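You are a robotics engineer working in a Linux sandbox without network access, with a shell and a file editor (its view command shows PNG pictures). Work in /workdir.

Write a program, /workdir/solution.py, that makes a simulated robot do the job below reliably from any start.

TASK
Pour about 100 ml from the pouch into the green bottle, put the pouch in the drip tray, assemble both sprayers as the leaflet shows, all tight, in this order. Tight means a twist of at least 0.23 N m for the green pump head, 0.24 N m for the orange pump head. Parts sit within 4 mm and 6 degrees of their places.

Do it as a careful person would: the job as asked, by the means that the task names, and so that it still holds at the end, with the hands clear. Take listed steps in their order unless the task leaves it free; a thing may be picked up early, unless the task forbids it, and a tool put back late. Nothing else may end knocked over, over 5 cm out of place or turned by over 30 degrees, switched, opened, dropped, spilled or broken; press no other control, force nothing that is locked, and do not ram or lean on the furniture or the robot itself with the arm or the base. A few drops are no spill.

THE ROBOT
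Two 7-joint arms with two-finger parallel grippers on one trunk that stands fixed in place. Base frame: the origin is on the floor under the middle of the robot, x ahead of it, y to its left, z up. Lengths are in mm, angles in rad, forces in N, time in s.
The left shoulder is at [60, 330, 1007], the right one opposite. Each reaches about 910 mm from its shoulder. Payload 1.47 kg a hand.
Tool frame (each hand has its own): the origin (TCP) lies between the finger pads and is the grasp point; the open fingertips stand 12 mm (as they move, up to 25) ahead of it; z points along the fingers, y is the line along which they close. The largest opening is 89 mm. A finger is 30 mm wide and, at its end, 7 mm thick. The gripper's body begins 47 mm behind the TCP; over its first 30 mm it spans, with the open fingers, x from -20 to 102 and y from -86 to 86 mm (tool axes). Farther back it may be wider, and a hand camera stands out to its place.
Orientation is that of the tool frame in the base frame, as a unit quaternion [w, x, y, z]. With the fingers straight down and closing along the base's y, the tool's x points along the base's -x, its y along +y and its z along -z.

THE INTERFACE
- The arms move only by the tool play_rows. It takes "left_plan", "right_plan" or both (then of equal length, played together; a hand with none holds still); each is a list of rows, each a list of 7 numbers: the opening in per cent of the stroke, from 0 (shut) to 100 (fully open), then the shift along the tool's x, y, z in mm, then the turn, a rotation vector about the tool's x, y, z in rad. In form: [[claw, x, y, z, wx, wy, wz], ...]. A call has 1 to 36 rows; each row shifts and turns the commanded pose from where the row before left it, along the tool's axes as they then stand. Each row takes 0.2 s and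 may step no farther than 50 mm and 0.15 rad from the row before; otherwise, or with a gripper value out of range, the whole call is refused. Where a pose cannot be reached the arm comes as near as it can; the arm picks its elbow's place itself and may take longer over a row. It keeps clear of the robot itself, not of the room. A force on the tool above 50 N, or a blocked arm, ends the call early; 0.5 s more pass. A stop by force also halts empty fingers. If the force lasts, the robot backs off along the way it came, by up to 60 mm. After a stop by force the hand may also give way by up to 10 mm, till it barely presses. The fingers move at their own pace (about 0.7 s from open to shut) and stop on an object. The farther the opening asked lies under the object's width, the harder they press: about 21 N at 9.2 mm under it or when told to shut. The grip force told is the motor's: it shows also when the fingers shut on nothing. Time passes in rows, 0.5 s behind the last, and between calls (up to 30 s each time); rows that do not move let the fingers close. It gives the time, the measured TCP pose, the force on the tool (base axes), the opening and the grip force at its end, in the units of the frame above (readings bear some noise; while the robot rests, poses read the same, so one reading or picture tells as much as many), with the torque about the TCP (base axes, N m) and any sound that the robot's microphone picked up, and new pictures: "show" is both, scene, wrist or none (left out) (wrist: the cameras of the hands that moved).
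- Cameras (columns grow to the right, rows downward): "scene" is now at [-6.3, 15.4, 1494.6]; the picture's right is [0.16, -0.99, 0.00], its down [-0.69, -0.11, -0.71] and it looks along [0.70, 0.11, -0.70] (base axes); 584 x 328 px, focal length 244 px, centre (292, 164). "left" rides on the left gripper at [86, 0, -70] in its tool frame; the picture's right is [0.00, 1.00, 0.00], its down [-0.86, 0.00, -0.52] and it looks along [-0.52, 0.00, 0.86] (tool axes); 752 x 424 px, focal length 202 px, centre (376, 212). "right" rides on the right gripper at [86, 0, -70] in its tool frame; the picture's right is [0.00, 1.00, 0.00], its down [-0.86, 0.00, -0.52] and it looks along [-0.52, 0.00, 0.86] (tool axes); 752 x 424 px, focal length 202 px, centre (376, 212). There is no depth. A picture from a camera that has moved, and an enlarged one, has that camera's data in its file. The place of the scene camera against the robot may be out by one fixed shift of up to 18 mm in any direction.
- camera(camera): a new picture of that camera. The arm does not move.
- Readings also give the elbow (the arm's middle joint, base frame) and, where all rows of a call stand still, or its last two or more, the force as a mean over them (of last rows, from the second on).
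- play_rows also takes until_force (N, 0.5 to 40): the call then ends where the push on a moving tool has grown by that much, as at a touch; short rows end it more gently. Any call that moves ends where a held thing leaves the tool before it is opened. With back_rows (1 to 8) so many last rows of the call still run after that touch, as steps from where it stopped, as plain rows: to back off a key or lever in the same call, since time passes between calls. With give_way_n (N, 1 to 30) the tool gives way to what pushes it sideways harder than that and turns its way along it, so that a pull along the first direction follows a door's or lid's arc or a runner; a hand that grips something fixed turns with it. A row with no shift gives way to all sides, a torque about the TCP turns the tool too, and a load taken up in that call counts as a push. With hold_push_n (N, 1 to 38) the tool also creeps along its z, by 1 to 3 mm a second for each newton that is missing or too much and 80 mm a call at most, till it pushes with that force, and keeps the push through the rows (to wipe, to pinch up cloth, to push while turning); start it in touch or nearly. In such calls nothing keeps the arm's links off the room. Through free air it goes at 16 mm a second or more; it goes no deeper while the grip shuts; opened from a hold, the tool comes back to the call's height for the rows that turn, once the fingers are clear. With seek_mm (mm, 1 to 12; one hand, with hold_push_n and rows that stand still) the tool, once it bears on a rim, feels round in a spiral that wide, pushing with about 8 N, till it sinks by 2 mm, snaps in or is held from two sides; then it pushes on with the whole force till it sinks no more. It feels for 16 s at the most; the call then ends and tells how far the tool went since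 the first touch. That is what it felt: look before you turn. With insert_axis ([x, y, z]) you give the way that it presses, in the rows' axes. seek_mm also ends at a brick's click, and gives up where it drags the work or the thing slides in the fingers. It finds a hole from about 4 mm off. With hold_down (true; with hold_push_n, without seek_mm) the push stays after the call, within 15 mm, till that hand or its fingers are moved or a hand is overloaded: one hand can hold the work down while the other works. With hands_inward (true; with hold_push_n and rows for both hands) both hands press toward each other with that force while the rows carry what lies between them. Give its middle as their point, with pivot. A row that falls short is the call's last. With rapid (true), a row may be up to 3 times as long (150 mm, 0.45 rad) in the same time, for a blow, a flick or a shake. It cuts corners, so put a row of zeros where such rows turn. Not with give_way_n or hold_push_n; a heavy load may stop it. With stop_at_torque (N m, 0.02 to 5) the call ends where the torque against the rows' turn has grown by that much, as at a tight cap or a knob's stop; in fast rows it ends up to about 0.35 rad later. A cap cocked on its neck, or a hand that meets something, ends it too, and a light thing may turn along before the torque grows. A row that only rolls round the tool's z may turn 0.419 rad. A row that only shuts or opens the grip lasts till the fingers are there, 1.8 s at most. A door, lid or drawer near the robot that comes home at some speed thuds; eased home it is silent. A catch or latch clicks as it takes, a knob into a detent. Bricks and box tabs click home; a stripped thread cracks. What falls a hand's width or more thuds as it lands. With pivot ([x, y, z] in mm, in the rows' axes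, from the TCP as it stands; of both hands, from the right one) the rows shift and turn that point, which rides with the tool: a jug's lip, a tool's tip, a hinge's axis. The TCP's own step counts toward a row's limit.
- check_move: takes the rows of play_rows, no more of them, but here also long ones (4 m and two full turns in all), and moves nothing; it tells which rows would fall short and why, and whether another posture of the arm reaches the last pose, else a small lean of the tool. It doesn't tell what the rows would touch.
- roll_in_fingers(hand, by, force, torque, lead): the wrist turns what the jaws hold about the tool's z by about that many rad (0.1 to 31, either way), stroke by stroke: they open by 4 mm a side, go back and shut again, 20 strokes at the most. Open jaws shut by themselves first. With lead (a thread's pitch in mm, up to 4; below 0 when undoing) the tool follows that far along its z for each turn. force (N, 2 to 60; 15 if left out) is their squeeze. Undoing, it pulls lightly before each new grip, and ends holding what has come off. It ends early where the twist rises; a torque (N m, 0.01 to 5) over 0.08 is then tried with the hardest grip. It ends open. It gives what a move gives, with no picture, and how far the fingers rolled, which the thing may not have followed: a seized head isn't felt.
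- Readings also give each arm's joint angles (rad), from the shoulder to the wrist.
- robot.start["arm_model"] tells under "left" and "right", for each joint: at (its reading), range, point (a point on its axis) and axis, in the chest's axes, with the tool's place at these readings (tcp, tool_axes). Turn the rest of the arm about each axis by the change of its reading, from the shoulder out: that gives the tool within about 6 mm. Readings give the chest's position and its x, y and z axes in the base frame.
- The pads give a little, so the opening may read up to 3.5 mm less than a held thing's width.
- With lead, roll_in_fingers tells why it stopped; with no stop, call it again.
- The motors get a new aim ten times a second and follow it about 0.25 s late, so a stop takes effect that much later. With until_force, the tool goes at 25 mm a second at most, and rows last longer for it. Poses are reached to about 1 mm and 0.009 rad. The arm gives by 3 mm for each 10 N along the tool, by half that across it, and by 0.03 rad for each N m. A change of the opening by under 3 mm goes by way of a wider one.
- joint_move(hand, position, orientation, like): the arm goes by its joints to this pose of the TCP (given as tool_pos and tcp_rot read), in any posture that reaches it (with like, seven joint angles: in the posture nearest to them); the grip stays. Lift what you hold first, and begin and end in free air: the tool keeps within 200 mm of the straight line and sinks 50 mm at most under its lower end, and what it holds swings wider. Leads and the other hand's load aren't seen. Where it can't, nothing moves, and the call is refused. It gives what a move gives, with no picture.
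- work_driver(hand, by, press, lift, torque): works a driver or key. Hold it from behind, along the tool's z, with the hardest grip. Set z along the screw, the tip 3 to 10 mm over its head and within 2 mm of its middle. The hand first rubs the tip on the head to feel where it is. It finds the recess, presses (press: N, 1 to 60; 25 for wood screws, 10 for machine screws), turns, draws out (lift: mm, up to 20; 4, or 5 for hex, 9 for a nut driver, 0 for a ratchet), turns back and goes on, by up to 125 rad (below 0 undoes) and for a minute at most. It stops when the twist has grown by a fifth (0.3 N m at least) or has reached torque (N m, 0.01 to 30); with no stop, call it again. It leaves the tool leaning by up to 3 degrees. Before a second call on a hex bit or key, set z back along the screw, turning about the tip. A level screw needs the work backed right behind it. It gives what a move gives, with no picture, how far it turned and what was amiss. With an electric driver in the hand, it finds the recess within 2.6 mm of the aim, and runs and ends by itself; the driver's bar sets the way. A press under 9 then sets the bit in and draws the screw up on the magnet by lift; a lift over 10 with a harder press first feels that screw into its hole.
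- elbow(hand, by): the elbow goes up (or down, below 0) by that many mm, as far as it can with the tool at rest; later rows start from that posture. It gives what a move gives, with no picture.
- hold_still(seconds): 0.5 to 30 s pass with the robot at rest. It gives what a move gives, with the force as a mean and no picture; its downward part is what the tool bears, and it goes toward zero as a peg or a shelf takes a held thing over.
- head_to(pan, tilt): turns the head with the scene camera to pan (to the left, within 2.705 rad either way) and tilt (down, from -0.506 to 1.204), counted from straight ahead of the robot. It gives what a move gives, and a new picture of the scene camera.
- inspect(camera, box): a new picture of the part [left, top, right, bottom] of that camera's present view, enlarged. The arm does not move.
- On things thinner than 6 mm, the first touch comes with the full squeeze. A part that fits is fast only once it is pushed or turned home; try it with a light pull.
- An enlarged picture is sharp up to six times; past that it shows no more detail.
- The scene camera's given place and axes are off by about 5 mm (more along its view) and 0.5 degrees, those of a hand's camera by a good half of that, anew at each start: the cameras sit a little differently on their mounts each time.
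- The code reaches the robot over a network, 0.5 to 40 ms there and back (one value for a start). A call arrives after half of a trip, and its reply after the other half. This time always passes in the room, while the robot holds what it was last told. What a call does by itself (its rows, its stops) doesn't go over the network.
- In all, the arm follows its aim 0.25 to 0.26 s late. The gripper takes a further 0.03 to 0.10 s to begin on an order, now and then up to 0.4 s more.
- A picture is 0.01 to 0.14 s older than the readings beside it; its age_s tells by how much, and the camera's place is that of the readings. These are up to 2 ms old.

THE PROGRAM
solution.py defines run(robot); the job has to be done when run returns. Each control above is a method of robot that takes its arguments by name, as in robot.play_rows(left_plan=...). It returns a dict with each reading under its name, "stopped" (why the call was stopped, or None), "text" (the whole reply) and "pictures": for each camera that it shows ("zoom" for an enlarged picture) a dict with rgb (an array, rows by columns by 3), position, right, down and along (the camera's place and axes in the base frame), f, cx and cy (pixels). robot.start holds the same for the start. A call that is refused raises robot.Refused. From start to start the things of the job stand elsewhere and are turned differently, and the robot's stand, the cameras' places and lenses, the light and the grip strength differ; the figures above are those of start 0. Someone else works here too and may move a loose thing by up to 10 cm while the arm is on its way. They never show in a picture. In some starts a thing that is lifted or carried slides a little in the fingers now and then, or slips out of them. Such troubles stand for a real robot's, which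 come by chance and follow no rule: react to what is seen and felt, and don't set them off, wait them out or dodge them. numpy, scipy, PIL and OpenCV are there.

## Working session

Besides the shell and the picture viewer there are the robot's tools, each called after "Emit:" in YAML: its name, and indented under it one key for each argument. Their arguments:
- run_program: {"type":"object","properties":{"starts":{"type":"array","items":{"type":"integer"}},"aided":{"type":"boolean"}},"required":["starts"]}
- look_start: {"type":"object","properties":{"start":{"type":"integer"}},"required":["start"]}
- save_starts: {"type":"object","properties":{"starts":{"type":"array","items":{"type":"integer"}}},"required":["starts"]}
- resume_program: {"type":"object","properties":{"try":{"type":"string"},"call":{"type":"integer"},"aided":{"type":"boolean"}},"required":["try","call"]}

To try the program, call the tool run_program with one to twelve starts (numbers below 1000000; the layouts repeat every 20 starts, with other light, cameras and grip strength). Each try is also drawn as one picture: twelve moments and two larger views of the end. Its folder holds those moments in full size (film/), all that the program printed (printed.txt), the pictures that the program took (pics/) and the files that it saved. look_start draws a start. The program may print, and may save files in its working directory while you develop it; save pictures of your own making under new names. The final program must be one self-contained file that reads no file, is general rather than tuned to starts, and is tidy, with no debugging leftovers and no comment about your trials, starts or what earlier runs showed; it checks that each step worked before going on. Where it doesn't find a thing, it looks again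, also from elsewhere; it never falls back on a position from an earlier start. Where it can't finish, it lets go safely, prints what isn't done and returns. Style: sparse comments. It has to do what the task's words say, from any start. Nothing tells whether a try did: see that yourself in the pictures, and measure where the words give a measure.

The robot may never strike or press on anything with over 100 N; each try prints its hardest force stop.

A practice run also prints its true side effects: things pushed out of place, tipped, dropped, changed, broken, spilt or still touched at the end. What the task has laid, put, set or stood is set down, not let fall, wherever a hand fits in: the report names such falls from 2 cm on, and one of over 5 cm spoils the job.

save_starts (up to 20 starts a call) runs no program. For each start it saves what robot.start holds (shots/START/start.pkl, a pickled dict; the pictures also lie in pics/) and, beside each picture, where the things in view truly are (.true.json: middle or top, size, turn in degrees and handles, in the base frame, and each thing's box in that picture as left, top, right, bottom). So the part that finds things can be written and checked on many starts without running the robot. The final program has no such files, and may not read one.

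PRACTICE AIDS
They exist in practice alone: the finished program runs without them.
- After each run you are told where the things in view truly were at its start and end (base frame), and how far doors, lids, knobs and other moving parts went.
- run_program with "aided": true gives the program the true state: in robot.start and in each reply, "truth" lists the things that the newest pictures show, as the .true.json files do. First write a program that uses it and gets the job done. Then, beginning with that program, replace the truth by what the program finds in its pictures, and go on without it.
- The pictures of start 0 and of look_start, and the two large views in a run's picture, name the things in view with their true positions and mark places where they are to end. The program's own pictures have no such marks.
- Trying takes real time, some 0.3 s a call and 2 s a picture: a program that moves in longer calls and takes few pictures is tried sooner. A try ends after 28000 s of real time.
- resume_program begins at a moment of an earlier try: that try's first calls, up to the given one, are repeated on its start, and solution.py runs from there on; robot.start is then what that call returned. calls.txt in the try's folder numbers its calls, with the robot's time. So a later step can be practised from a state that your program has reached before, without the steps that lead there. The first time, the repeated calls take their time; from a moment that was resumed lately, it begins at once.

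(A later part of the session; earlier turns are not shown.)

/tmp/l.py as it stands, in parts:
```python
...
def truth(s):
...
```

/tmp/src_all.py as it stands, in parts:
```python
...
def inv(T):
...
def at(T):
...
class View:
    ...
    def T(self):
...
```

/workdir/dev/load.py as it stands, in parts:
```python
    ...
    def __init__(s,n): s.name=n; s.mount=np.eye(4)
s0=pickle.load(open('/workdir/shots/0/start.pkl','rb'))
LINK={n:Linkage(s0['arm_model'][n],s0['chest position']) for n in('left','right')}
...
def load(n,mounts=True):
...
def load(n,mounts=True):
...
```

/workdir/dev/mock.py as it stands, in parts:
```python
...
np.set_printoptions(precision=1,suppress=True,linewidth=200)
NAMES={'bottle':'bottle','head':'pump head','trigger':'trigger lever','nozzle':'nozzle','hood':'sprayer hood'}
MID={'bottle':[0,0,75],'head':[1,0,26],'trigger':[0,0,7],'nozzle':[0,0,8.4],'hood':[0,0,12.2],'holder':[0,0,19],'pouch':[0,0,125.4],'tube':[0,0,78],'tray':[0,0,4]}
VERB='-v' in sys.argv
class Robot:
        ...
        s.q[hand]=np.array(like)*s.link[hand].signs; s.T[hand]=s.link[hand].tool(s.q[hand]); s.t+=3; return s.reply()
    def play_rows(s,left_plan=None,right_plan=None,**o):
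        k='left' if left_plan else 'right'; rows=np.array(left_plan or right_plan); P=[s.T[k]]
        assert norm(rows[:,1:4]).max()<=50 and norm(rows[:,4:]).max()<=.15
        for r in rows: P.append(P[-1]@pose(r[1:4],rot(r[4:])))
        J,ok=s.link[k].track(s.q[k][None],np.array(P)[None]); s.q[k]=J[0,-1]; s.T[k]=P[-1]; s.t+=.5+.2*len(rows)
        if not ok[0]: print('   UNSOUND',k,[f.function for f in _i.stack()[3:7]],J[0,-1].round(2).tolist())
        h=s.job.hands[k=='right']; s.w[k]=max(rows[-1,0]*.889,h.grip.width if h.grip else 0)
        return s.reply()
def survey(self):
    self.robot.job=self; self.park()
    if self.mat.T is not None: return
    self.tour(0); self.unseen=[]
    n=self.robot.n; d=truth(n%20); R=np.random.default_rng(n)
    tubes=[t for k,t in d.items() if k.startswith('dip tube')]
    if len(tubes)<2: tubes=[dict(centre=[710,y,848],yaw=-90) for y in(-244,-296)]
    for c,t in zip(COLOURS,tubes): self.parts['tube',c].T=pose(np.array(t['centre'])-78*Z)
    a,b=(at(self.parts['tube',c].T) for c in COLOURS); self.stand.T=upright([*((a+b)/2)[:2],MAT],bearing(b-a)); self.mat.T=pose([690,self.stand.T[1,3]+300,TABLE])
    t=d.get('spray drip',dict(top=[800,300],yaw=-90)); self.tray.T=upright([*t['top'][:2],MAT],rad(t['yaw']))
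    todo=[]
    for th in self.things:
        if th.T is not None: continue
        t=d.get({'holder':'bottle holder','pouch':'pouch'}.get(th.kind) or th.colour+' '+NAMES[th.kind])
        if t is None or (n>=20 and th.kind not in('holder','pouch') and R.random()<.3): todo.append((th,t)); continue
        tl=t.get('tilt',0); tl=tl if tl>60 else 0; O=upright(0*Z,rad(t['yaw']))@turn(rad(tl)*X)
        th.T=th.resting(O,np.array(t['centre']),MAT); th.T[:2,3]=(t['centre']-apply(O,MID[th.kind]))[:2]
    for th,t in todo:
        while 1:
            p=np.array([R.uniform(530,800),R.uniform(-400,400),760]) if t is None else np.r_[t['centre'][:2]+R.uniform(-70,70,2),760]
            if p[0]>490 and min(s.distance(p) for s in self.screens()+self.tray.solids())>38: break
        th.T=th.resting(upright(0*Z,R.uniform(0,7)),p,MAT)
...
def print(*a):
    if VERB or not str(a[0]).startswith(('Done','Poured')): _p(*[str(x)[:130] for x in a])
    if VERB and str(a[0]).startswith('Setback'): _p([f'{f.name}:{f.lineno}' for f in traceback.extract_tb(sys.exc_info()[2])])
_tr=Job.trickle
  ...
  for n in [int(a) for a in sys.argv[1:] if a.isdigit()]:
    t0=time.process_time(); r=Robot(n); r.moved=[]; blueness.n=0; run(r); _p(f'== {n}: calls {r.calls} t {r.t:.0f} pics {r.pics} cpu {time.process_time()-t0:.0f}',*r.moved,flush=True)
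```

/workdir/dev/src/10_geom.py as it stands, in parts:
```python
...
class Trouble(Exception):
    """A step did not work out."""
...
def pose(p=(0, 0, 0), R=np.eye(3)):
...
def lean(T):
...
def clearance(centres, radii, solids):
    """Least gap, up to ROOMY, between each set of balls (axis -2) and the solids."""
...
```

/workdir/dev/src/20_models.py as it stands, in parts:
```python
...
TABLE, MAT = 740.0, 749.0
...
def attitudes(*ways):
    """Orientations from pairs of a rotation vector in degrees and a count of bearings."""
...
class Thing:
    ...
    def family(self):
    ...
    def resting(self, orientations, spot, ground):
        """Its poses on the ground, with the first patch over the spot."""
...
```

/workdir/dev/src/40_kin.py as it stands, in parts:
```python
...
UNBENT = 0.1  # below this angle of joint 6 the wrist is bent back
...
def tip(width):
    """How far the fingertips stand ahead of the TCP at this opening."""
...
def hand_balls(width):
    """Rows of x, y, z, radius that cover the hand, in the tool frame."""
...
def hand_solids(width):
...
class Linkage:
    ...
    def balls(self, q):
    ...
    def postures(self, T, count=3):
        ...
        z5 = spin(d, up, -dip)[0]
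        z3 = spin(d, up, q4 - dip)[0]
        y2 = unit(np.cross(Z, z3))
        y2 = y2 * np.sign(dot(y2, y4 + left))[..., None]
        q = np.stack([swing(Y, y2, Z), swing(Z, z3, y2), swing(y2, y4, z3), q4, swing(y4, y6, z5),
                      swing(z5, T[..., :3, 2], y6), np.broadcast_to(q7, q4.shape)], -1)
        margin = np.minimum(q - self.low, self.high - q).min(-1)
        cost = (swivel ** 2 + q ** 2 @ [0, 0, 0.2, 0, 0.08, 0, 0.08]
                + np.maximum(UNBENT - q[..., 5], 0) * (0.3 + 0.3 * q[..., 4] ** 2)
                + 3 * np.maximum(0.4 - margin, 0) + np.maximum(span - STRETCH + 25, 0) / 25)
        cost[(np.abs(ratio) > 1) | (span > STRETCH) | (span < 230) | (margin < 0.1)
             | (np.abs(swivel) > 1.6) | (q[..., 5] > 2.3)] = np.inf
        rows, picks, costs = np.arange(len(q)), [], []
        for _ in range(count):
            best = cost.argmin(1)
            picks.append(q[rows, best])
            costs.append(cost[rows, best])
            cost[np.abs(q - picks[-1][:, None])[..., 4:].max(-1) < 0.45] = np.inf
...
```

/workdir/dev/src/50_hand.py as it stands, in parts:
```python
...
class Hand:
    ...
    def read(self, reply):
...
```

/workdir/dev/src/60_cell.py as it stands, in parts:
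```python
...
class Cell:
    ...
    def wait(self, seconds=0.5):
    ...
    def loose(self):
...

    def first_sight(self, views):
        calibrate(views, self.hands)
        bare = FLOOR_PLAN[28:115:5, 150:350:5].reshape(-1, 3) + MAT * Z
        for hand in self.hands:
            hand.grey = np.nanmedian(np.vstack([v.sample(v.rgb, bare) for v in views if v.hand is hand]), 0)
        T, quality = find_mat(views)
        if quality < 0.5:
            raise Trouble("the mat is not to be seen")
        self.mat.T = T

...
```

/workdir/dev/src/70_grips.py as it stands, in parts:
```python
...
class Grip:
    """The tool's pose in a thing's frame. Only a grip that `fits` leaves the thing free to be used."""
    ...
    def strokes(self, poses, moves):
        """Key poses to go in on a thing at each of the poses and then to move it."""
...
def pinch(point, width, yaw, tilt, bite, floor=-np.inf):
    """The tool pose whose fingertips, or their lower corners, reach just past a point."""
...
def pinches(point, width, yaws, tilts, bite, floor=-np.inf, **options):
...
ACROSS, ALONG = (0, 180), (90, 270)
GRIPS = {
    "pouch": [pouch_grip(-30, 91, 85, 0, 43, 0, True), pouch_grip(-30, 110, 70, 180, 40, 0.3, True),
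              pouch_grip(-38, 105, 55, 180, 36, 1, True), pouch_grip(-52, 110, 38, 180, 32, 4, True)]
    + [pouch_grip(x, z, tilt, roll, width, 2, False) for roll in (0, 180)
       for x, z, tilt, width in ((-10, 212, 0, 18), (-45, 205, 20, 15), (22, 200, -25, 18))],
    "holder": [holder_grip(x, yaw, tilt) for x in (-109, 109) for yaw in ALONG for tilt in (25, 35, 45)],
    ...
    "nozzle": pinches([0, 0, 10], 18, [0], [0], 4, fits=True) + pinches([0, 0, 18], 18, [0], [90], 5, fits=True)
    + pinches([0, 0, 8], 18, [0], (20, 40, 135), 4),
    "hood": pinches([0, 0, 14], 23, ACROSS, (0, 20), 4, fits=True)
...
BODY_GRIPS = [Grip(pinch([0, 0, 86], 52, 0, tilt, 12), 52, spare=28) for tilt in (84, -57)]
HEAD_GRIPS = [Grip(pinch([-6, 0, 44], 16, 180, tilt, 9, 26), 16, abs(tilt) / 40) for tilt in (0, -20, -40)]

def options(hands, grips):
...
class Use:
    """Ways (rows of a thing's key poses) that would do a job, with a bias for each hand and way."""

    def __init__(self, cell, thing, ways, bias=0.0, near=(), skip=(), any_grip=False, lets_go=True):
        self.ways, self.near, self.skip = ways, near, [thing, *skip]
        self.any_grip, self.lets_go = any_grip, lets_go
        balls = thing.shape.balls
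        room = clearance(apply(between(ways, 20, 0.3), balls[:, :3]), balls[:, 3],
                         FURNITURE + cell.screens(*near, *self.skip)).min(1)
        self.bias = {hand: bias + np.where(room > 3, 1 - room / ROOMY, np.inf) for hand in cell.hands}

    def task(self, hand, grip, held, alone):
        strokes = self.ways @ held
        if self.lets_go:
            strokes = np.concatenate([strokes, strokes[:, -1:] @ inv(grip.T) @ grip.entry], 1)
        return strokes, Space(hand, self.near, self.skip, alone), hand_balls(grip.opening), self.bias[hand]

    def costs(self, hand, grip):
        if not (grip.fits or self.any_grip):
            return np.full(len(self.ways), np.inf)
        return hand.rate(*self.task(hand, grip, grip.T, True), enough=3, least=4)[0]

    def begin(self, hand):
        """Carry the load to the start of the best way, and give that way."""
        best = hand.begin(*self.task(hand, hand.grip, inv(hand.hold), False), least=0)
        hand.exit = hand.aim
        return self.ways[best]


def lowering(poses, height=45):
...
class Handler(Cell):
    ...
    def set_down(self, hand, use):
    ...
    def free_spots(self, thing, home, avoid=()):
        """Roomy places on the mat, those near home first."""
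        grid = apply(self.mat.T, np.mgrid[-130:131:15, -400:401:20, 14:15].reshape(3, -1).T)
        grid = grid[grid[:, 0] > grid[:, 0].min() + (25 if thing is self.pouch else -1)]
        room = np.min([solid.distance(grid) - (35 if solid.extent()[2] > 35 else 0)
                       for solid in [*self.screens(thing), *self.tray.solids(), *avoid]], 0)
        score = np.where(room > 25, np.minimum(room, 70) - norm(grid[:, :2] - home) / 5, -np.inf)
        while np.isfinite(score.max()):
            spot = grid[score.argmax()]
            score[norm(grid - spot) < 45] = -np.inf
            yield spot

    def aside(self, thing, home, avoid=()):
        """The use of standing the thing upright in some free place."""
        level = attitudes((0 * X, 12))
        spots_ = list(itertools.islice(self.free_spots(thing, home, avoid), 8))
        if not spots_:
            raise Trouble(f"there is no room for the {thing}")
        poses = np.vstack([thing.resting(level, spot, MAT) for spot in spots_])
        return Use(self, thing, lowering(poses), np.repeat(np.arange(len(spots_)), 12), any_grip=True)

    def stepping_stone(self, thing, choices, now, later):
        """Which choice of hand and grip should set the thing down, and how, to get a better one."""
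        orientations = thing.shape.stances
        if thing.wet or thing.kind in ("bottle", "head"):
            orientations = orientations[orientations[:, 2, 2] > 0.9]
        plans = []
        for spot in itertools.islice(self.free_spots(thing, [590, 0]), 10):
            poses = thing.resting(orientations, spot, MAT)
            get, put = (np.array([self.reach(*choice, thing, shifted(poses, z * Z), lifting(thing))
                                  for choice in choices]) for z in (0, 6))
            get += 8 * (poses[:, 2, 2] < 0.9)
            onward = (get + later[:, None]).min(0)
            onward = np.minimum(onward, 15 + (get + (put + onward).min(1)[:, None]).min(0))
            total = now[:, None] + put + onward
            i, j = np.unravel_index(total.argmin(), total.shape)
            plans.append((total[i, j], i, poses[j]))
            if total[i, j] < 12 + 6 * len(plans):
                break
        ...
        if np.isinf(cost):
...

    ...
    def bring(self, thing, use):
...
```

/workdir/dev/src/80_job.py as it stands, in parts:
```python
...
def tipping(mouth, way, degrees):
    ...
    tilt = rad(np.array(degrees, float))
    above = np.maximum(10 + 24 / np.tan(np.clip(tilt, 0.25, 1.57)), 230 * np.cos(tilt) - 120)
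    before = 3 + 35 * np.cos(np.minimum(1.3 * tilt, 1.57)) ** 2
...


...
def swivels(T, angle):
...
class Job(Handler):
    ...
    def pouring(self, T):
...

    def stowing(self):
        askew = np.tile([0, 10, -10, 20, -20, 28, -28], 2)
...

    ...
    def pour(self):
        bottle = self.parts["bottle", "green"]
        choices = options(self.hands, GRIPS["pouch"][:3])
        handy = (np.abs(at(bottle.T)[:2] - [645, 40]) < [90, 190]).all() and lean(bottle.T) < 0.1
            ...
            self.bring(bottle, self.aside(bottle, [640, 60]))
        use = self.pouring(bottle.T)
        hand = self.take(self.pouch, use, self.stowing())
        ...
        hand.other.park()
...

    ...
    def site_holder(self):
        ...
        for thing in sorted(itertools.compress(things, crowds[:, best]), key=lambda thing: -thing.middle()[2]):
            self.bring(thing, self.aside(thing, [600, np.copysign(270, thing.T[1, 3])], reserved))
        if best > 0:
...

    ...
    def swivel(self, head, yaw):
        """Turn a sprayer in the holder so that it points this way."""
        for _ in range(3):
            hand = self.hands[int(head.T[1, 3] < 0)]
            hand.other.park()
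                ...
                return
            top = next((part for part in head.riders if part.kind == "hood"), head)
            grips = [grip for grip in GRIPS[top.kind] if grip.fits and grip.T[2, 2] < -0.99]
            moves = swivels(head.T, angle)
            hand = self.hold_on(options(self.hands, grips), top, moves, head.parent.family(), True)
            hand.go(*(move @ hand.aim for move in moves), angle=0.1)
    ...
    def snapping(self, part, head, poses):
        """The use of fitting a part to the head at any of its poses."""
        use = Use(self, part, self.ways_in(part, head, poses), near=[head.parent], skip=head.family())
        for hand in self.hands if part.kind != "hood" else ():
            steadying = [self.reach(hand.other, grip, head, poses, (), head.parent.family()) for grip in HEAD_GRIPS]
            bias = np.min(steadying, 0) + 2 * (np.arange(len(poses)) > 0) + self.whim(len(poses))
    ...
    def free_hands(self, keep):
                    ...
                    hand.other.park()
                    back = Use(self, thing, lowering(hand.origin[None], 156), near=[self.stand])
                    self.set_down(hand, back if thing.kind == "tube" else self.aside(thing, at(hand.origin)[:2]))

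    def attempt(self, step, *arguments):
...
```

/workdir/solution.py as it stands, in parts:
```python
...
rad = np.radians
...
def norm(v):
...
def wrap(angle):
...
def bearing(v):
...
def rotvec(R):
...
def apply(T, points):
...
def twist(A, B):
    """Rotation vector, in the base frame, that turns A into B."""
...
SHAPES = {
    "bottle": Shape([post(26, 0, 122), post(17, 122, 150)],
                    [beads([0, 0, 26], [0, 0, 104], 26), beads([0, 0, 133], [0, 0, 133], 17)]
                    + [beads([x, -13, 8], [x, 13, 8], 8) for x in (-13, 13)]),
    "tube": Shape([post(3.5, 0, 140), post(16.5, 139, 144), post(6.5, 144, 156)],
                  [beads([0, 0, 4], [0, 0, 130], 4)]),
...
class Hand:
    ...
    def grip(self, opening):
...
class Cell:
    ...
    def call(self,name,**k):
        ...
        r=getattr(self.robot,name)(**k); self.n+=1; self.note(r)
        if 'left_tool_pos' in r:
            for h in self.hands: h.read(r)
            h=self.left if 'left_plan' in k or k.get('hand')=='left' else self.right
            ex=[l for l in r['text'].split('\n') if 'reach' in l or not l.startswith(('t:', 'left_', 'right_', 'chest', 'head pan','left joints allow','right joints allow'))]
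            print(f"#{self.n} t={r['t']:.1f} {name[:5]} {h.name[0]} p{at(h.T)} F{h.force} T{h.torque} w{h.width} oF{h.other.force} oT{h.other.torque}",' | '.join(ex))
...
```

```bash
cd /workdir/dev; wc -l src/*; python3 - <<'E'
p='src/80_job.py'; s=open(p).read()
s=s.replace("230 * np.cos(tilt) - 120)","230 * np.cos(tilt) - 82)")
a=s.index('        choices = options(self.hands, GRIPS["pouch"][:3])'); b=s.index("        use = self.pouring(bottle.T)")
s=s[:a]+'''        if lean(bottle.T) > 0.1 or not self.can_pour(bottle.T):
            spots_ = (spot for spot in self.free_spots(bottle, [640, 60]) if self.can_pour(pose(spot)))
            self.bring(bottle, self.standing(bottle, itertools.islice(spots_, 4)))
'''+s[b:]
s=s.replace('''    def stowing(''','''    def can_pour(self, T):
        use = self.pouring(T)
        return abs(T[1, 3]) < 260 and any(use.costs(*choice).min() < 6 + self.setbacks
                                          for choice in options(self.hands, GRIPS["pouch"][:3]))

    def stowing(''')
s=s.replace('''self.bring(thing, self.aside(thing, [600, np.copysign(270, thing.T[1, 3])], reserved))''','''home = [600, np.copysign(270, thing.T[1, 3])]
            self.bring(thing, self.standing(thing, self.free_spots(thing, home, reserved)))''')
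s=s.replace('''                    back = Use(self, thing, lowering(hand.origin[None], 156), near=[self.stand])
                    self.set_down(hand, back if thing.kind == "tube" else self.aside(thing, at(hand.origin)[:2]))
''','''                    if thing.kind == "tube":
                        self.set_down(hand, Use(self, thing, lowering(hand.origin[None], 156), near=[self.stand]))
                    else:
                        self.set_down(hand, self.standing(thing, self.free_spots(thing, at(hand.origin)[:2])))
''')
open(p,'w').write(s)
p='src/70_grips.py'; s=open(p).read()
a=s.index("    def aside"); b=s.index("    def stepping_stone")
s=s[:a]+'''    def standing(self, thing, places):
        """The use of standing the thing upright in one of the first of these places."""
        poses = [thing.resting(attitudes((0 * X, 12)), spot, MAT) for spot in itertools.islice(places, 8)]
        if not poses:
            raise Trouble(f"there is no room for the {thing}")
        return Use(self, thing, lowering(np.vstack(poses)), np.repeat(np.arange(len(poses)), 12), any_grip=True)

'''+s[b:]
open(p,'w').write(s)
E
export OMP_NUM_THREADS=1 OPENBLAS_NUM_THREADS=1; timeout 500 python3 mock.py 1 -v 2>&1 | tail -80
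```

```text
  179 src/10_geom.py
  161 src/20_models.py
  105 src/30_views.py
  164 src/35_fit.py
  169 src/40_kin.py
  272 src/50_hand.py
  227 src/60_cell.py
  233 src/70_grips.py
  397 src/80_job.py
 1907 total
/workdir/dev/mock.py:70: RuntimeWarning: invalid value encountered in arccos
  if VERB: print('   ',who,self.name,self.load or sys._getframe(1).f_locals['thing'],at(self.T),'tilt',np.degrees(np.arccos(-self.T[2,2])).round(),self.grip.width)
    clasp left green bottle [775.4 119.9 909.1] tilt 20.0 33.6
    set_down left green bottle [560.4  29.8 909.1] tilt 20.0 33.6
    clasp left pouch [695.4 348.1 859. ] tilt 70.0 40
Poured 100 ml.
Done: pour into the green bottle.
    set_down left pouch [789.7 328.2 863. ] tilt 70.0 40
Done: put the pouch in the drip tray.
    clasp left green bottle [560.   30.  905.4] tilt 0.0 33.6
    set_down left green bottle [620.  350.  905.4] tilt 0.0 33.6
    clasp right orange nozzle [579.3 -56.5 780.2] tilt 20.0 18
    set_down right orange nozzle [ 772.  -108.8  780.2] tilt 20.0 18
    clasp left holder [649.3 140.  784.7] tilt 25.0 18
    set_down left holder [631.5  85.7 784.7] tilt 25.0 18
Done: set out the holder.
    clasp left green bottle [620.  350.  905.4] tilt 0.0 33.6
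    insert left green bottle [624.4  52.4 913.4] tilt nan 33.6
Done: fit the green sprayer's bottle.
    clasp right orange bottle [ 607.  -307.   905.4] tilt nan 33.6
    insert right orange bottle [585.6 -92.4 913.4] tilt 0.0 33.6
Done: fit the orange sprayer's bottle.
    clasp right green tube [ 711.8 -244.   944.1] tilt 20.0 13
    insert right green tube [625.7  53.7 940.1] tilt 20.0 13
Done: fit the green sprayer's tube.
    clasp right orange tube [ 711.8 -296.   944.1] tilt 20.0 13
    insert right orange tube [587.3 -92.  940.1] tilt 20.0 13
Done: fit the orange sprayer's tube.
    clasp left green head [554.8 566.8 767.8] tilt 37.0 64
    set_down left green head [667.7 180.  803.4] tilt 74.0 64
    clasp left green head [680. 170. 809.] tilt 0.0 16
    clasp right green bottle [617.6  54.3 851.1] tilt 57.0 52
    insert left green head [624.4  52.4 957.3] tilt nan 16
Done: fit the green sprayer's head.
    clasp right orange head [ 641.1 -393.   809. ] tilt 0.0 16
    clasp left orange bottle [578.8 -90.6 851.1] tilt 57.0 52
    insert right orange head [585.6 -92.4 957.3] tilt 0.0 16
Done: fit the orange sprayer's head.
    clasp right green trigger [509.6 100.9 777. ] tilt 0.0 19
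    clasp left green head [630.   50.1 951.7] tilt 0.0 16
    insert right green trigger [576.4  72.4 943.2] tilt 90.0 19
Done: fit the green trigger.
    clasp left green head [624.4  52.4 951.7] tilt nan 16
    clasp left green nozzle [694. 270. 780.] tilt nan 18
    clasp right green head [623.6  46.2 952.6] tilt 20.0 16
    insert left green nozzle [632.9 117.2 935.2] tilt 90.0 18
Done: fit the green nozzle.
    clasp left green head [624.4  52.4 951.7] tilt 0.0 16
    clasp left green hood [581.  254.  783.9] tilt 0.0 23
    insert left green hood [617.3  57.9 959.6] tilt nan 23
Done: fit the green hood.
   UNSOUND left ['go', 'sweep', 'travel', 'begin'] [0.37, -0.03, 0.17, 2.38, 2.4, -0.85, -1.21]
    clasp left orange trigger [499.6 191.  777. ] tilt 0.0 19
    clasp right orange head [591.1 -90.1 951.7] tilt 0.0 16
    insert left orange trigger [ 537.5 -112.3  943.2] tilt 90.0 19
Done: fit the orange trigger.
   UNSOUND right ['go', 'sweep', 'travel', 'begin'] [0.83, 0.13, -0.79, 2.75, -0.16, -0.62, -0.24]
    clasp right orange nozzle [ 772.  -108.8  780.2] tilt 20.0 18
    set_down right orange nozzle [562.  171.2 780.2] tilt 20.0 18
    clasp left orange nozzle [560. 170. 780.] tilt 0.0 18
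    clasp right orange head [591.1 -90.1 951.7] tilt 0.0 16
    insert left orange nozzle [ 525.3 -117.4  935.2] tilt 90.0 18
Done: fit the orange nozzle.
    clasp right orange hood [ 499.  -306.   783.9] tilt nan 23
    insert right orange hood [593.9 -89.  959.6] tilt nan 23
Done: fit the orange hood.
Setback: the left arm has no room or reach.
['attempt:1884', 'line_up:1858', 'swivel:1801', 'hold_on:1417', 'seize:1405', 'begin:945']
Setback: the left arm has no room or reach.
['attempt:1884', 'line_up:1858', 'swivel:1801', 'hold_on:1417', 'seize:1405', 'begin:945']
Setback: the left arm has no room or reach.
['attempt:1884', 'line_up:1858', 'swivel:1801', 'hold_on:1417', 'seize:1405', 'begin:945']
Setback: the left arm has no room or reach.
['attempt:1884', 'line_up:1858', 'swivel:1801', 'hold_on:1417', 'seize:1405', 'begin:945']
Setback: the left arm has no room or reach.
['attempt:1884', 'line_up:1858', 'swivel:1801', 'hold_on:1417', 'seize:1405', 'begin:945']
Setback: the left arm has no room or reach.
['attempt:1884', 'line_up:1858', 'swivel:1801', 'hold_on:1417', 'seize:1405', 'begin:945']
Not done: line up the sprayers.
== 1: calls 967 t 1747 pics 251 cpu 46 green bottle>[560  30] pouch>[800 300] green bottle>[620 350] orange nozzle>[ 770 -110] holder>[605 -20] green head>[680 170] orange nozzle>[560 170]
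```

```bash
cd /workdir/dev; python3 - <<'E'
p='src/80_job.py'; s=open(p).read()
s=s.replace('''        for _ in range(3):
            hand = self.hands[int(head.T[1, 3] < 0)]''','''        for _ in range(5):
            hand = self.hands[int(head.T[1, 3] < 0)]''').replace("moves = swivels(head.T, angle)","moves = swivels(head.T, angle if abs(angle) < 2.2 else angle / 2)")
open(p,'w').write(s)
p='src/70_grips.py'; s=open(p).read()
s=s.replace('''        score = np.where(room > 25, np.minimum(room, 70) - norm(grid[:, :2] - home) / 5, -np.inf)
''','''        far = np.min([norm((grid - hand.link.shoulder)[:, :2]) for hand in self.hands], 0)
        score = np.minimum(room, 70) - norm(grid[:, :2] - home) / 5 - np.maximum(far - 660, 0)
        score[room < 25] = -np.inf
''')
open(p,'w').write(s)
E
cat > hook.py <<'E'


import pickle, builtins, sys, time, traceback, json
_log=open('log.txt','w')
def log(*a): builtins.print(*a,file=_log,flush=True)
def print(*a):
    log('##',*a,'cpu %.0f'%time.process_time())
    if str(a[0]).startswith('Setback'): log('##  ',[f'{f.name}:{f.lineno}' for f in traceback.extract_tb(sys.exc_info()[2]) if f.name!='w'])
    if not str(a[0]).startswith('Done'): builtins.print(str(a[0])[:100])
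np.set_printoptions(precision=2, suppress=True, linewidth=200)
_N={'bottle':'bottle','head':'pump head','trigger':'trigger lever','nozzle':'nozzle','hood':'sprayer hood'}
_M={'bottle':[0,0,75],'head':[1,0,26],'trigger':[0,0,7],'nozzle':[0,0,8.4],'hood':[0,0,12.2],'holder':[0,0,19],'pouch':[0,0,125.4],'tube':[0,0,78],'tray':[0,0,4]}
class Proxy:
    def __init__(s,r): s.r=r; s.start=r.start; s.Refused=r.Refused; s.n=0; s.truth={}
    def __getattr__(s,name):
        def f(**k):
            s.n+=1; assert s.n<4000
            try: r=getattr(s.r,name)(**k)
            except s.Refused as e: log(f'#{s.n} REFUSED',name,str(e)[:200]); raise
            new={}
            for t in r.get('truth') or []: new.setdefault(t['name'],[]).append(dict(t,n=s.n))
            s.truth.update(new)
            fr=sys._getframe(1); who=[]
            while fr and len(who)<3:
                if fr.f_code.co_name not in('call','play','go','wait','w'): who.append(fr.f_code.co_name)
                fr=fr.f_back
            who='<'.join(who)
            if 'left_tool_pos' in r:
                ex=[l for l in r['text'].split('\n') if 'reach' in l or not l.startswith(('t:', 'left_', 'right_', 'chest', 'head pan','left joints allow','right joints allow'))]
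                hs=['left'] if 'left_plan' in k else ['right'] if 'right_plan' in k else [k['hand']] if 'hand' in k else ['left','right']
                log(f"#{s.n} t={r['t']:.0f} {who}",*[f"{h[0].upper()} {r[h+'_tool_pos']} F{r.get(h+'_mean force',r[h+'_force'])} Tz{r[h+'_torque'][2]} w{r[h+'_width']}".replace(', ',' ') for h in hs],' | '.join(ex))
            else: log(f'#{s.n} pic {k["camera"]} {who}')
            return r
        return f
def _err(job,t):
    c=job.robot.truth.get({'holder':'bottle holder','pouch':'pouch','tray':'spray drip','tube':'dip tube'}.get(t.kind) or f'{t.colour} {_N.get(t.kind)}')
    if t.T is None or t.kind not in _M: return ''
    m=apply(t.T,_M[t.kind])
    if not c: return f'{t} at {m.round(1)} yaw {np.degrees(bearing(t.T[:3,0])):.0f} lean {np.degrees(lean(t.T)):.0f}'
    c=min(c,key=lambda c:norm(m-c.get('centre',c.get('top'))))
    dy=0 if len(t.shape.spins)>1 else np.degrees(wrap(bearing(t.T[:3,0])-rad(c['yaw'])))
    if t.kind=='tray': dy=(dy+90)%180-90
    e=np.r_[m-c.get('centre',c.get('top')),dy,np.degrees(lean(t.T))-c.get('tilt',0)].round(1)
    return f"{t} err {e} tilt {c.get('tilt')} age {job.robot.n-c['n']}"
def _wrap(cls,name,after):
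    f=getattr(cls,name)
    def w(self,*a,**k):
        r=f(self,*a,**k); after(self,*a); return r
    setattr(cls,name,w)
_wrap(Cell,'survey',lambda s:[log('== survey',_err(s,t)) for t in s.loose()+[s.tray]])
_wrap(Cell,'first_sight',lambda s,v:[log('== mount',at(h.mount),rotvec(h.mount[:3,:3])*1000,h.grey) for h in s.hands])
_wrap(Cell,'study',lambda s,t:log('== study',_err(s,t)))
_wrap(Cell,'restudy',lambda s,h,t:log('== restudy',_err(s,t)))
_wrap(Cell,'confirm',lambda s,h,t:log('== confirm',_err(s,t)))
_wrap(Cell,'examine',lambda s,h,*o:log('== examine',*[_err(s,t) for t in(h.load,*o)],'in hand',at(h.hold@h.grip.T).round(1),np.degrees(rotvec((h.hold@h.grip.T)[:3,:3])).round(1)))
_align,_recognise=align,recognise
def align(t,poses,views,*a,**k):
    r=_align(t,poses,views,*a,**k)
    if sys._getframe(1).f_code.co_name in('refine','confirm'): log('   fit',t,len(views),'q',r[1],'seen',r[2],'moved',(apply(r[0][0],_M[t.kind])-apply(poses[0],_M[t.kind])).round(1),np.degrees(twist(poses[0],r[0][0])).round(1))
    return r
def recognise(t,*a):
    r=_recognise(t,*a); log('   rec',t,at(r[0]).round(),'lean %.0f q %.2f lead %.2f'%(np.degrees(lean(r[0])),*r[1:])); return r
_photo=Cell.photo; _shots=open('shots.pk','wb')
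def w(s,hand,*a,**k):
    v=_photo(s,hand,*a,**k); v.n=s.robot.n
    pickle.dump(dict(n=v.n,hand=hand.name,given=v.given,f=v.f,centre=v.centre,mount=hand.mount,grey=hand.grey,screens=[(x.T,x.half,x.radius) for x in v.screens],T={str(t):t.T for t in s.things},pieces={str(t):[str(p) for p in t.pieces[1:]] for t in s.things}),_shots); _shots.flush()
    return v
Cell.photo=w
_known={**{k:globals()[k] for k in('Job','Hand','Thing','Solid','View')},**{'S'+k:v for k,v in SHAPES.items()},**{f'G{k}{i}':g for k,v in {**GRIPS,'b':BODY_GRIPS,'h':HEAD_GRIPS}.items() for i,g in enumerate(v)}}
_ids={id(v):k for k,v in _known.items()}
class _P(pickle.Pickler):
    def persistent_id(s,o): return 'none' if isinstance(o,(Proxy,View)) else _ids.get(id(o))
class _U(pickle.Unpickler):
    def persistent_load(s,k): return _known.get(k)
_attempt=Job.attempt
def w(s,step,*a):
    k=w.k; w.k+=1
    if RESUME and k<RESUME[1] or k>=STOP: return True
    if RESUME and k==RESUME[1]:
        r=s.robot; n,d=_U(open(f'/workdir/runs/{RESUME[0]}/state{k}.pk','rb')).load(); s.__dict__.update(d); s.robot=r; r.n=n
        for h in s.hands: h.cell=s
    s.wait(); _P(open(f'state{k}.pk','wb')).dump((s.robot.n,s.__dict__)); log('## STEP',k,step.__name__,*a,'at call',s.robot.n)
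    try: return _attempt(s,step,*a)
    except Exception: log('## CRASH',traceback.format_exc()); raise
w.k=0; Job.attempt=w
_run=run
def run(robot):
    p=Proxy(robot)
    if RESUME: p.start=pickle.load(open('/workdir/shots/0/start.pkl','rb'))
    _run(p)
E
cat > mk.sh <<'E'
#!/bin/bash
# mk.sh [stop] [tries] [resume_dir k]
cd /workdir/dev; (cat src/*.py | sed "s/for self.setbacks in range(6)/for self.setbacks in range(${2:-6})/"; echo; echo "STOP=${1:-99}"; if [ -n "$3" ]; then echo "RESUME=('$3',$4)"; else echo "RESUME=None"; fi; cat hook.py) > ../solution.py; python3 -m py_compile ../solution.py
[ -n "$3" ] && grep "STEP $4 " /workdir/runs/$3/log.txt; true
E
chmod +x mk.sh; export OMP_NUM_THREADS=1 OPENBLAS_NUM_THREADS=1; (timeout 560 python3 mock.py 0 2 3 4 5 6 7 8 9 > /tmp/a.txt 2>&1 &  timeout 560 python3 mock.py 10 11 12 13 14 15 16 17 18 19 > /tmp/b.txt 2>&1; wait); cat /tmp/a.txt /tmp/b.txt | uniq -c
```

```text
      1 Setback: the right arm has no room or reach.
      1    UNSOUND right ['go', 'sweep', 'travel', 'begin'] [0.26, -0.2, -0.47, 2.91, -0.22, -0.66, -0.0]
      1    UNSOUND right ['go', 'sweep', 'travel', 'begin'] [-0.41, 0.06, 0.68, 2.9, -0.39, -1.37, 0.04]
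      1    UNSOUND right ['go', 'sweep', 'travel', 'begin'] [-0.24, 0.7, 0.58, 2.71, -0.41, -1.6, -0.4]
      1    UNSOUND left ['go', 'sweep', 'travel', 'begin'] [-1.08, -0.06, 0.07, 2.75, -0.82, -0.72, 0.38]
      6 Setback: the left arm has no room or reach.
      1 Not done: line up the sprayers.
      1 == 0: calls 982 t 1790 pics 249 cpu 47 pouch>[800 300] orange head>[ 560 -270] holder>[575  40] green trigger>[ 680 -109] orange trigger>[ 680 -109]
      1    UNSOUND right ['go', 'sweep', 'travel', 'begin'] [-0.23, 0.51, 0.21, 2.57, -1.4, -0.62, 0.58]
      6 Setback: no hand can bring the orange hood to its place.
      1 Not done: fit the orange hood, line up the sprayers.
      1 == 2: calls 1005 t 1851 pics 253 cpu 58 pouch>[807 203] green trigger>[696 333] orange trigger>[ 589 -288] holder>[575 -60] green head>[665 -67]
      1    UNSOUND left ['go', 'sweep', 'travel', 'begin'] [0.75, 0.33, -0.8, 2.73, 0.84, -0.54, 0.04]
      2 Setback: the left arm has no room or reach.
      6 Setback: no hand can bring the orange trigger to its place.
      1 Not done: fit the orange trigger, fit the orange nozzle, fit the orange hood, line up the sprayers.
      1 == 3: calls 1014 t 1860 pics 260 cpu 64 green bottle>[605  93] pouch>[815 302] green bottle>[650 273] orange head>[560 373] orange nozzle>[ 575 -267] holder>[605 -20] orange head>[ 695 -127] green trigger>[696 173]
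      2 Setback: the left arm has no room or reach.
      1    UNSOUND left ['go', 'sweep', 'travel', 'begin'] [-0.08, -0.26, -0.47, 2.69, -1.53, -0.72, 0.8]
      2 Setback: the left arm has no room or reach.
      1    UNSOUND left ['go', 'sweep', 'travel', 'begin'] [-0.08, -0.26, -0.47, 2.69, -1.53, -0.72, 0.8]
      2 Setback: the left arm has no room or reach.
      1 Not done: pour into the green bottle, put the pouch in the drip tray, set out the holder, fit the green sprayer's bottle, fit the 
      1 == 4: calls 150 t 297 pics 44 cpu 11 pouch>[651 410] pouch>[651 410] pouch>[651 410]
      1    UNSOUND left ['go', 'sweep', 'sweep', 'travel'] [0.51, 0.09, -0.36, 2.14, 0.52, 0.12, -0.27]
      1    UNSOUND left ['go', 'sweep', 'travel', 'begin'] [0.52, 0.57, 0.17, 2.69, 1.51, -0.76, -0.39]
      6 Setback: the left arm has no room or reach.
      1 Not done: line up the sprayers.
      1 == 5: calls 1023 t 1846 pics 263 cpu 49 pouch>[665 131] pouch>[800 200] green bottle>[ 560 -370] green head>[605 290] green nozzle>[ 710 -230] green trigger>[ 561 -209] holder>[635   0] green head>[560 -10] orange head>[560 -10]
      1    UNSOUND left ['go', 'sweep', 'travel', 'begin'] [1.16, -0.13, -1.16, 2.57, 1.15, -0.51, -0.91]
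      1    UNSOUND left ['go', 'sweep', 'travel', 'begin'] [0.17, 0.36, -0.83, 2.79, -0.44, -0.81, 0.39]
      1    UNSOUND left ['go', 'sweep', 'travel', 'begin'] [-0.6, 0.17, -0.07, 2.75, -0.32, -0.62, 0.11]
      1    UNSOUND right ['go', 'sweep', 'travel', 'begin'] [0.08, 0.04, -0.12, 2.3, -0.04, -0.02, 0.02]
      1    UNSOUND right ['go', 'sweep', 'travel', 'begin'] [1.18, 0.33, -0.77, 2.72, 0.28, -0.57, 0.22]
      6 Setback: no hand can bring the green trigger to its place.
      1 Not done: fit the green trigger, fit the green nozzle, fit the green hood, fit the orange trigger, fit the orange nozzle, fit the 
      1 == 6: calls 714 t 1319 pics 195 cpu 43 pouch>[589 -42] pouch>[789 215] green hood>[635 297] holder>[605  20]
      1    UNSOUND left ['go', 'sweep', 'travel', 'begin'] [-1.03, 0.14, 0.56, 2.84, 0.04, -0.64, -0.11]
      1    UNSOUND left ['go', 'sweep', 'sweep', 'travel'] [0.42, 0.14, -0.67, 2.63, 0.23, -0.06, 0.16]
      1    UNSOUND right ['go', 'sweep', 'travel', 'begin'] [0.29, 0.8, -0.31, 2.82, -0.8, -1.55, -0.18]
      6 Setback: no hand can bring the orange hood to its place.
      1 Not done: fit the orange hood, line up the sprayers.
      1 == 7: calls 972 t 1786 pics 247 cpu 50 pouch>[800 400] holder>[605  60] orange head>[ 575 -170]
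      1    UNSOUND left ['go', 'sweep', 'travel', 'begin'] [-0.04, 0.22, 0.44, 2.44, 1.62, -0.71, -1.12]
      1    UNSOUND right ['go', 'sweep', 'travel', 'begin'] [1.46, 0.27, -0.53, 2.4, 0.72, -0.57, -0.26]
      1    UNSOUND left ['go', 'sweep', 'travel', 'begin'] [-1.73, -0.26, 0.97, 2.96, -1.11, -0.8, 0.53]
      1    UNSOUND left ['go', 'sweep', 'travel', 'begin'] [-1.3, 0.42, 0.92, 2.66, -0.13, -0.52, -0.41]
      1    UNSOUND left ['go', 'sweep', 'travel', 'begin'] [0.85, 0.72, 0.23, 2.76, 1.36, -1.27, 0.32]
      1    UNSOUND right ['go', 'sweep', 'sweep', 'travel'] [1.22, -0.01, -0.46, 2.53, -0.59, 0.05, 0.76]
      6 Setback: the left arm has no room or reach.
      1 Not done: line up the sprayers.
      1 == 8: calls 946 t 1703 pics 244 cpu 47 green bottle>[635  50] pouch>[800 200] green bottle>[620 310] holder>[575   0]
      1    UNSOUND right ['go', 'sweep', 'travel', 'begin'] [-1.44, 0.48, 1.0, 2.43, -1.33, -0.38, 0.37]
      6 Setback: the left arm has no room or reach.
      1 Not done: line up the sprayers.
      1 == 9: calls 889 t 1608 pics 229 cpu 42 pouch>[800 300] orange trigger>[619 328] holder>[575  20]
      3 Setback: the right arm has no room or reach.
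      1    UNSOUND right ['go', 'sweep', 'sweep', 'travel'] [0.23, 0.02, 0.04, 2.7, 0.43, -0.09, -0.64]
      1    UNSOUND right ['go', 'sweep', 'travel', 'begin'] [0.14, 0.05, -0.18, 2.3, -0.06, -0.02, 0.05]
      1    UNSOUND right ['go', 'sweep', 'travel', 'begin'] [-0.6, -0.14, -0.16, 2.72, -1.89, -0.68, 0.88]
      1    UNSOUND left ['go', 'sweep', 'travel', 'begin'] [-0.14, 0.15, -0.37, 2.6, -0.02, -0.41, 0.7]
      6 Setback: no hand can bring the orange hood to its place.
      1 Not done: fit the orange hood, line up the sprayers.
      1 == 10: calls 1148 t 2137 pics 296 cpu 81 green bottle>[680 220] pouch>[589  80] pouch>[589  81] pouch>[800 250] green head>[ 560 -300] holder>[605 -20] green head>[590 180] green trigger>[589 179] green nozzle>[ 695 -160]
      6 Setback: the left arm has no room or reach.
      1 Not done: pour into the green bottle, put the pouch in the drip tray, set out the holder, fit the green sprayer's bottle, fit the 
      1 == 11: calls 146 t 282 pics 44 cpu 8 pouch>[621 330] pouch>[621 330] pouch>[619 330]
      1    UNSOUND left ['go', 'sweep', 'travel', 'begin'] [1.06, -0.13, 0.13, 2.8, 2.43, -0.99, -1.08]
      6 Setback: no hand can bring the orange hood to its place.
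      1 Not done: fit the orange hood, line up the sprayers.
      1 == 12: calls 1096 t 2038 pics 276 cpu 78 green bottle>[560 -81] pouch>[770 309] green bottle>[ 560 -361] holder>[605 -20] green head>[ 695 -141] orange head>[665 179] orange trigger>[ 561 -222] orange nozzle>[ 560 -221]
      1    UNSOUND left ['go', 'sweep', 'travel', 'begin'] [2.32, 1.07, -1.45, 2.79, 2.34, -0.02, -0.84]
      1    UNSOUND left ['go', 'sweep', 'sweep', 'travel'] [0.5, 0.55, -0.6, 2.33, 1.83, -0.34, -1.01]
      1    UNSOUND right ['go', 'sweep', 'travel', 'begin'] [-0.14, -0.04, -0.74, 2.94, -1.82, -0.86, 0.65]
      1    UNSOUND right ['go', 'sweep', 'travel', 'begin'] [-0.31, 0.91, -0.28, 2.24, -0.91, -1.69, 0.14]
      1    UNSOUND right ['jaws', 'seize', 'pick', 'take'] [-0.31, 0.91, -0.28, 2.24, -0.91, -1.69, 0.14]
      1    UNSOUND left ['go', 'sweep', 'travel', 'begin'] [1.16, 0.09, -0.37, 2.88, 1.43, -0.65, -0.26]
      1    UNSOUND left ['go', 'sweep', 'sweep', 'travel'] [0.61, 0.31, -0.88, 2.5, 0.28, 0.0, 0.24]
      1    UNSOUND right ['go', 'sweep', 'travel', 'begin'] [-0.78, 0.58, 0.0, 2.68, -1.63, -0.61, 0.45]
      1    UNSOUND left ['go', 'sweep', 'travel', 'begin'] [-0.38, 0.2, -0.35, 2.5, -1.68, -0.72, 0.7]
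      1    UNSOUND right ['go', 'sweep', 'travel', 'begin'] [-1.44, 0.96, 1.08, 2.61, -0.36, -0.54, -0.9]
      6 Setback: the left arm has no room or reach.
      1 Not done: line up the sprayers.
      1 == 13: calls 1119 t 2065 pics 271 cpu 64 pouch>[620  89] pouch>[769 197] green head>[605 270] orange nozzle>[ 560 -370] holder>[635 -20] green head>[ 560 -190] orange head>[590 190] green nozzle>[560 170] orange trigger>[559 171] orange hood>[560 170]
      1    UNSOUND right ['go', 'sweep', 'travel', 'begin'] [1.02, 0.2, -0.17, 3.01, 0.78, -0.88, -0.43]
      1    UNSOUND right ['go', 'sweep', 'travel', 'begin'] [1.06, 0.47, -0.54, 2.78, 0.88, -0.91, 0.21]
      1    UNSOUND left ['go', 'sweep', 'sweep', 'travel'] [-1.9, 0.28, 1.05, 2.45, 0.04, -0.05, -0.46]
      6 Setback: the left arm has no room or reach.
      1 Not done: line up the sprayers.
      1 == 14: calls 931 t 1696 pics 236 cpu 61 pouch>[800 300] green trigger>[621 271] holder>[605 -40] orange head>[560 130]
      1    UNSOUND right ['go', 'sweep', 'travel', 'begin'] [1.19, 0.24, -0.94, 2.61, 0.23, -0.64, 0.11]
      1    UNSOUND right ['go', 'sweep', 'travel', 'begin'] [1.76, 0.25, -0.63, 2.54, 0.9, -0.68, -0.25]
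      1    UNSOUND right ['go', 'sweep', 'sweep', 'travel'] [1.22, -0.01, -0.46, 2.53, -0.59, 0.05, 0.76]
      6 Setback: the left arm has no room or reach.
      1 Not done: line up the sprayers.
      1 == 15: calls 864 t 1546 pics 229 cpu 35 pouch>[850 300] green trigger>[591 270] holder>[575   0]
      1    UNSOUND right ['go', 'sweep', 'travel', 'begin'] [0.39, -0.02, 0.11, 2.81, 0.1, -0.49, 0.48]
      1    UNSOUND left ['go', 'sweep', 'travel', 'begin'] [-0.54, 0.07, 0.17, 2.58, 0.78, -0.67, -0.4]
      6 Setback: the left arm has no room or reach.
      1 Not done: line up the sprayers.
      1 == 16: calls 931 t 1668 pics 246 cpu 47 green bottle>[560 -30] pouch>[800 300] green bottle>[ 575 -290] green nozzle>[ 695 -150] orange nozzle>[605 270] holder>[605 -40]
      1    UNSOUND left ['go', 'sweep', 'travel', 'begin'] [-1.15, 0.0, 0.19, 2.74, -1.21, -0.88, 0.43]
      1    UNSOUND left ['go', 'sweep', 'travel', 'begin'] [1.82, 0.94, -0.57, 2.53, 2.36, -0.81, -0.17]
      1    UNSOUND right ['go', 'sweep', 'travel', 'begin'] [-0.14, -0.04, -0.74, 2.94, -1.82, -0.86, 0.65]
      1    UNSOUND right ['go', 'sweep', 'travel', 'begin'] [-0.31, 0.91, -0.28, 2.24, -0.91, -1.69, 0.14]
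      1    UNSOUND right ['jaws', 'seize', 'pick', 'take'] [-0.31, 0.91, -0.28, 2.24, -0.91, -1.69, 0.14]
      1    UNSOUND left ['go', 'sweep', 'travel', 'begin'] [1.29, 0.05, -0.43, 2.93, 1.48, -0.67, -0.24]
      6 Setback: the right arm has no room or reach.
      1 Not done: fit the green nozzle, fit the green hood, fit the orange trigger, fit the orange nozzle, fit the orange hood, line up th
      1 == 17: calls 774 t 1383 pics 212 cpu 57 pouch>[619 150] pouch>[800 200] green bottle>[695 330] green head>[605 270] holder>[605  40] green head>[ 620 -170] orange head>[695 150]
      1    UNSOUND left ['go', 'sweep', 'travel', 'begin'] [1.0, 0.71, -0.3, 2.43, 1.2, -1.11, 0.04]
      1    UNSOUND right ['go', 'sweep', 'travel', 'begin'] [0.3, 0.85, 0.52, 2.63, 0.3, -1.66, -0.3]
      1 Setback: the left arm finds no way.
      6 Setback: no hand can get hold of the green nozzle.
      1 Not done: fit the green nozzle, fit the green hood, fit the orange trigger, fit the orange nozzle, fit the orange hood, line up th
      1 == 18: calls 752 t 1380 pics 209 cpu 82 pouch>[589  -9] pouch>[802 198] green head>[605 350] holder>[590  20] green trigger>[ 576 -189]
```

```bash
cd /workdir/dev; python3 - <<'E'
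p='src/80_job.py'; s=open(p).read()
s=s.replace('''            top = next((part for part in head.riders if part.kind == "hood"), head)
            grips = [grip for grip in GRIPS[top.kind] if grip.fits and grip.T[2, 2] < -0.99]
''','''            grips = HOODED_GRIPS if self.parts["hood", head.colour].parent else GRIPS["head"][:2]
''').replace("grips), top, moves","grips), head, moves")
s=s.replace('''near=[head.parent], skip=head.family())
        for hand in self.hands if part.kind != "hood" else ():
''','''near=head.parent.family(), skip=head.family())
        for hand in self.hands if part.kind != "hood" else ():
            use.helper = np.repeat(poses, len(part.shape.spins), 0) @ HEAD_GRIPS[0].T
''')
open(p,'w').write(s)
p='src/70_grips.py'; s=open(p).read()
s=s.replace("HEAD_GRIPS =","HOODED_GRIPS = pinches([-2, 0, 47], 23, ACROSS, [0], 6)\nHEAD_GRIPS =")
s=s.replace("self.any_grip, self.lets_go = any_grip, lets_go","self.any_grip, self.lets_go, self.helper = any_grip, lets_go, None")
s=s.replace('''        strokes = self.ways @ held
''','''        strokes, balls, bias = self.ways @ held, hand_balls(grip.opening), self.bias[hand]
        if self.helper is not None:
            room = clearance(apply(inv(self.helper) @ strokes[:, -1], balls[:, :3]), balls[:, 3], hand_solids(30))
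            bias = np.where(room > 3, bias, np.inf)
''').replace("alone), hand_balls(grip.opening), self.bias[hand]","alone), balls, bias")
s=s.replace('''with a bias for each hand and way."""''','''with a bias for each hand and way.

    `helper` may give the pose that the other hand has to take with each way.
    """''')
s=s.replace("            get += 8 * (poses[:, 2, 2] < 0.9)\n","            get += 8 * (poses[:, 2, 2] < 0.9) + Use(self, thing, lowering(poses)).bias[self.hands[0]]\n")
s=s.replace("    + pinches([0, 0, 8], 18, [0], (20, 40, 135), 4),","""    + pinches([0, 0, 8], 18, [0], (20, 40), 4)
    + [Grip(pinch([9 * side, 0, -4], 18, 0, 135 * side, 15), 18, 2) for side in (-1, 1)],""")
open(p,'w').write(s)
p='src/40_kin.py'; s=open(p).read()
s=s.replace('''                + np.maximum(UNBENT - q[..., 5], 0) * (0.3 + 0.3 * q[..., 4] ** 2)
''','''                + (q[..., 5] < UNBENT + 0.05) * (2.5 - q[..., 5] * (1 + 0.3 * q[..., 4] ** 2))
                + 5 * np.maximum(q4 - 2.4, 0)
''')
open(p,'w').write(s)
s=open('mock.py').read()
s=s.replace("if not ok[0]: print(","s.uns=getattr(s,'uns',0)+(not ok[0])\n        if not ok[0] and (VERB or _i.stack()[4].function!='sweep'): print(").replace("pics {r.pics}","pics {r.pics} uns {r.uns}").replace("str(x)[:130]","str(x)[:130 if VERB else 70]")
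open('mock.py','w').write(s)
E
cat > mocks.sh <<'E'
#!/bin/bash
cd /workdir/dev; export OMP_NUM_THREADS=1 OPENBLAS_NUM_THREADS=1
echo "$@" | tr ' ' '\n' | timeout 570 xargs -P2 -I{} sh -c 'python3 mock.py {} > /tmp/mock{}.txt 2>&1'; for n in "$@"; do uniq -c /tmp/mock$n.txt | cut -c6-; rm -f /tmp/mock$n.txt; done
E
chmod +x mocks.sh; python3 - <<'E'
from mock import *
for g in GRIPS['nozzle'][-2:]: print(apply(g.T,[[-15,0,tip(18)],[15,0,tip(18)]]),g.T[:3,2])
E
```

```text
[[ -9.    0.   17.2]
 [-30.2   0.   -4. ]] [-0.7  0.   0.7]
[[30.2  0.  -4. ]
 [ 9.   0.  17.2]] [0.7 0.  0.7]
```

```bash
cd /workdir/dev; sed -i 's/pinch(\[9 \* side, 0, -4\]/pinch([-9 * side, 0, -6]/' src/70_grips.py; ./mocks.sh 0 2 3 4 6 11 17 18 19 10 12 13
```

```text
 1 == 0: calls 961 t 1742 pics 241 uns 0 cpu 44 pouch>[800 300] orange head>[ 560 -270] holder>[575  40] green trigger>[ 680 -109] orange trigger>[ 680 -109]
 6 Setback: no hand can bring the orange hood to its place.
 1 Not done: fit the orange hood, line up the sprayers.
 1 == 2: calls 966 t 1760 pics 253 uns 0 cpu 47 pouch>[807 203] green trigger>[696 333] orange trigger>[ 589 -288] holder>[575 -60] green head>[665 -67]
 2 Setback: the left arm has no room or reach.
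 1 == 3: calls 1084 t 1964 pics 271 uns 0 cpu 64 green bottle>[605  93] pouch>[815 302] green bottle>[650 273] orange head>[560 373] orange nozzle>[ 575 -267] holder>[605 -20] orange head>[ 695 -127] green trigger>[696 172] orange trigger>[559 172]
 1 Setback: the right arm finds no way.
 6 Setback: no hand can bring the orange hood to its place.
 1 Not done: fit the orange hood, line up the sprayers.
 1 == 4: calls 1027 t 1913 pics 268 uns 0 cpu 50 pouch>[ 635 -131] pouch>[664 -90] pouch>[800 300] orange nozzle>[ 575 -250] holder>[635 -20] orange trigger>[561 171]
 6 Setback: no hand can bring the green trigger to its place.
 1 Not done: fit the green trigger, fit the green nozzle, fit the green h
 1 == 6: calls 694 t 1300 pics 193 uns 0 cpu 33 pouch>[589 -42] pouch>[789 215] green hood>[635 297] holder>[605  20]
 1 == 11: calls 1036 t 1885 pics 260 uns 0 cpu 50 pouch>[ 636 -210] pouch>[ 635 -209] pouch>[800 200] green head>[590 290] orange nozzle>[ 605 -270] green trigger>[ 591 -329] orange trigger>[ 709 -230] holder>[575 -40]
 6 Setback: the right arm has no room or reach.
 1 Not done: fit the green nozzle, fit the green hood, fit the orange tri
 1 == 17: calls 759 t 1360 pics 212 uns 0 cpu 43 pouch>[619 150] pouch>[800 200] green bottle>[695 330] green head>[605 270] holder>[605  40] green head>[ 620 -170] orange head>[695 150]
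 6 Setback: the left arm has no room or reach.
 1 Not done: fit the green nozzle, fit the green hood, fit the orange tri
 1 == 18: calls 734 t 1304 pics 206 uns 0 cpu 34 pouch>[589  -9] pouch>[802 198] green head>[605 350] holder>[590  20] green trigger>[ 576 -189] green nozzle>[ 575 -200]
 1 == 19: calls 974 t 1763 pics 251 uns 0 cpu 41 green bottle>[ 590 -110] pouch>[800 300] green bottle>[ 575 -290] orange bottle>[605 270] holder>[620 -40] orange trigger>[666 150]
 6 Setback: no hand can bring the orange hood to its place.
 1 Not done: fit the orange hood, line up the sprayers.
 1 == 10: calls 1052 t 1959 pics 270 uns 0 cpu 57 green bottle>[680 220] pouch>[589  81] pouch>[800 250] green head>[ 560 -300] holder>[605 -20] green head>[590 180] green trigger>[589 179] green nozzle>[ 695 -160]
 6 Setback: no hand can bring the orange hood to its place.
 1 Not done: fit the orange hood, line up the sprayers.
 1 == 12: calls 1092 t 2029 pics 276 uns 0 cpu 71 green bottle>[560 -81] pouch>[770 309] green bottle>[ 560 -361] holder>[605 -20] green head>[ 695 -141] orange head>[665 179] orange trigger>[ 561 -222] orange nozzle>[ 560 -221]
 1 == 13: calls 1116 t 2065 pics 269 uns 0 cpu 53 pouch>[620  91] pouch>[769 197] green head>[605 270] orange nozzle>[ 560 -370] holder>[635 -20] green head>[ 560 -190] orange head>[590 190] green nozzle>[560 170] orange trigger>[559 171] orange hood>[560 170]
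```

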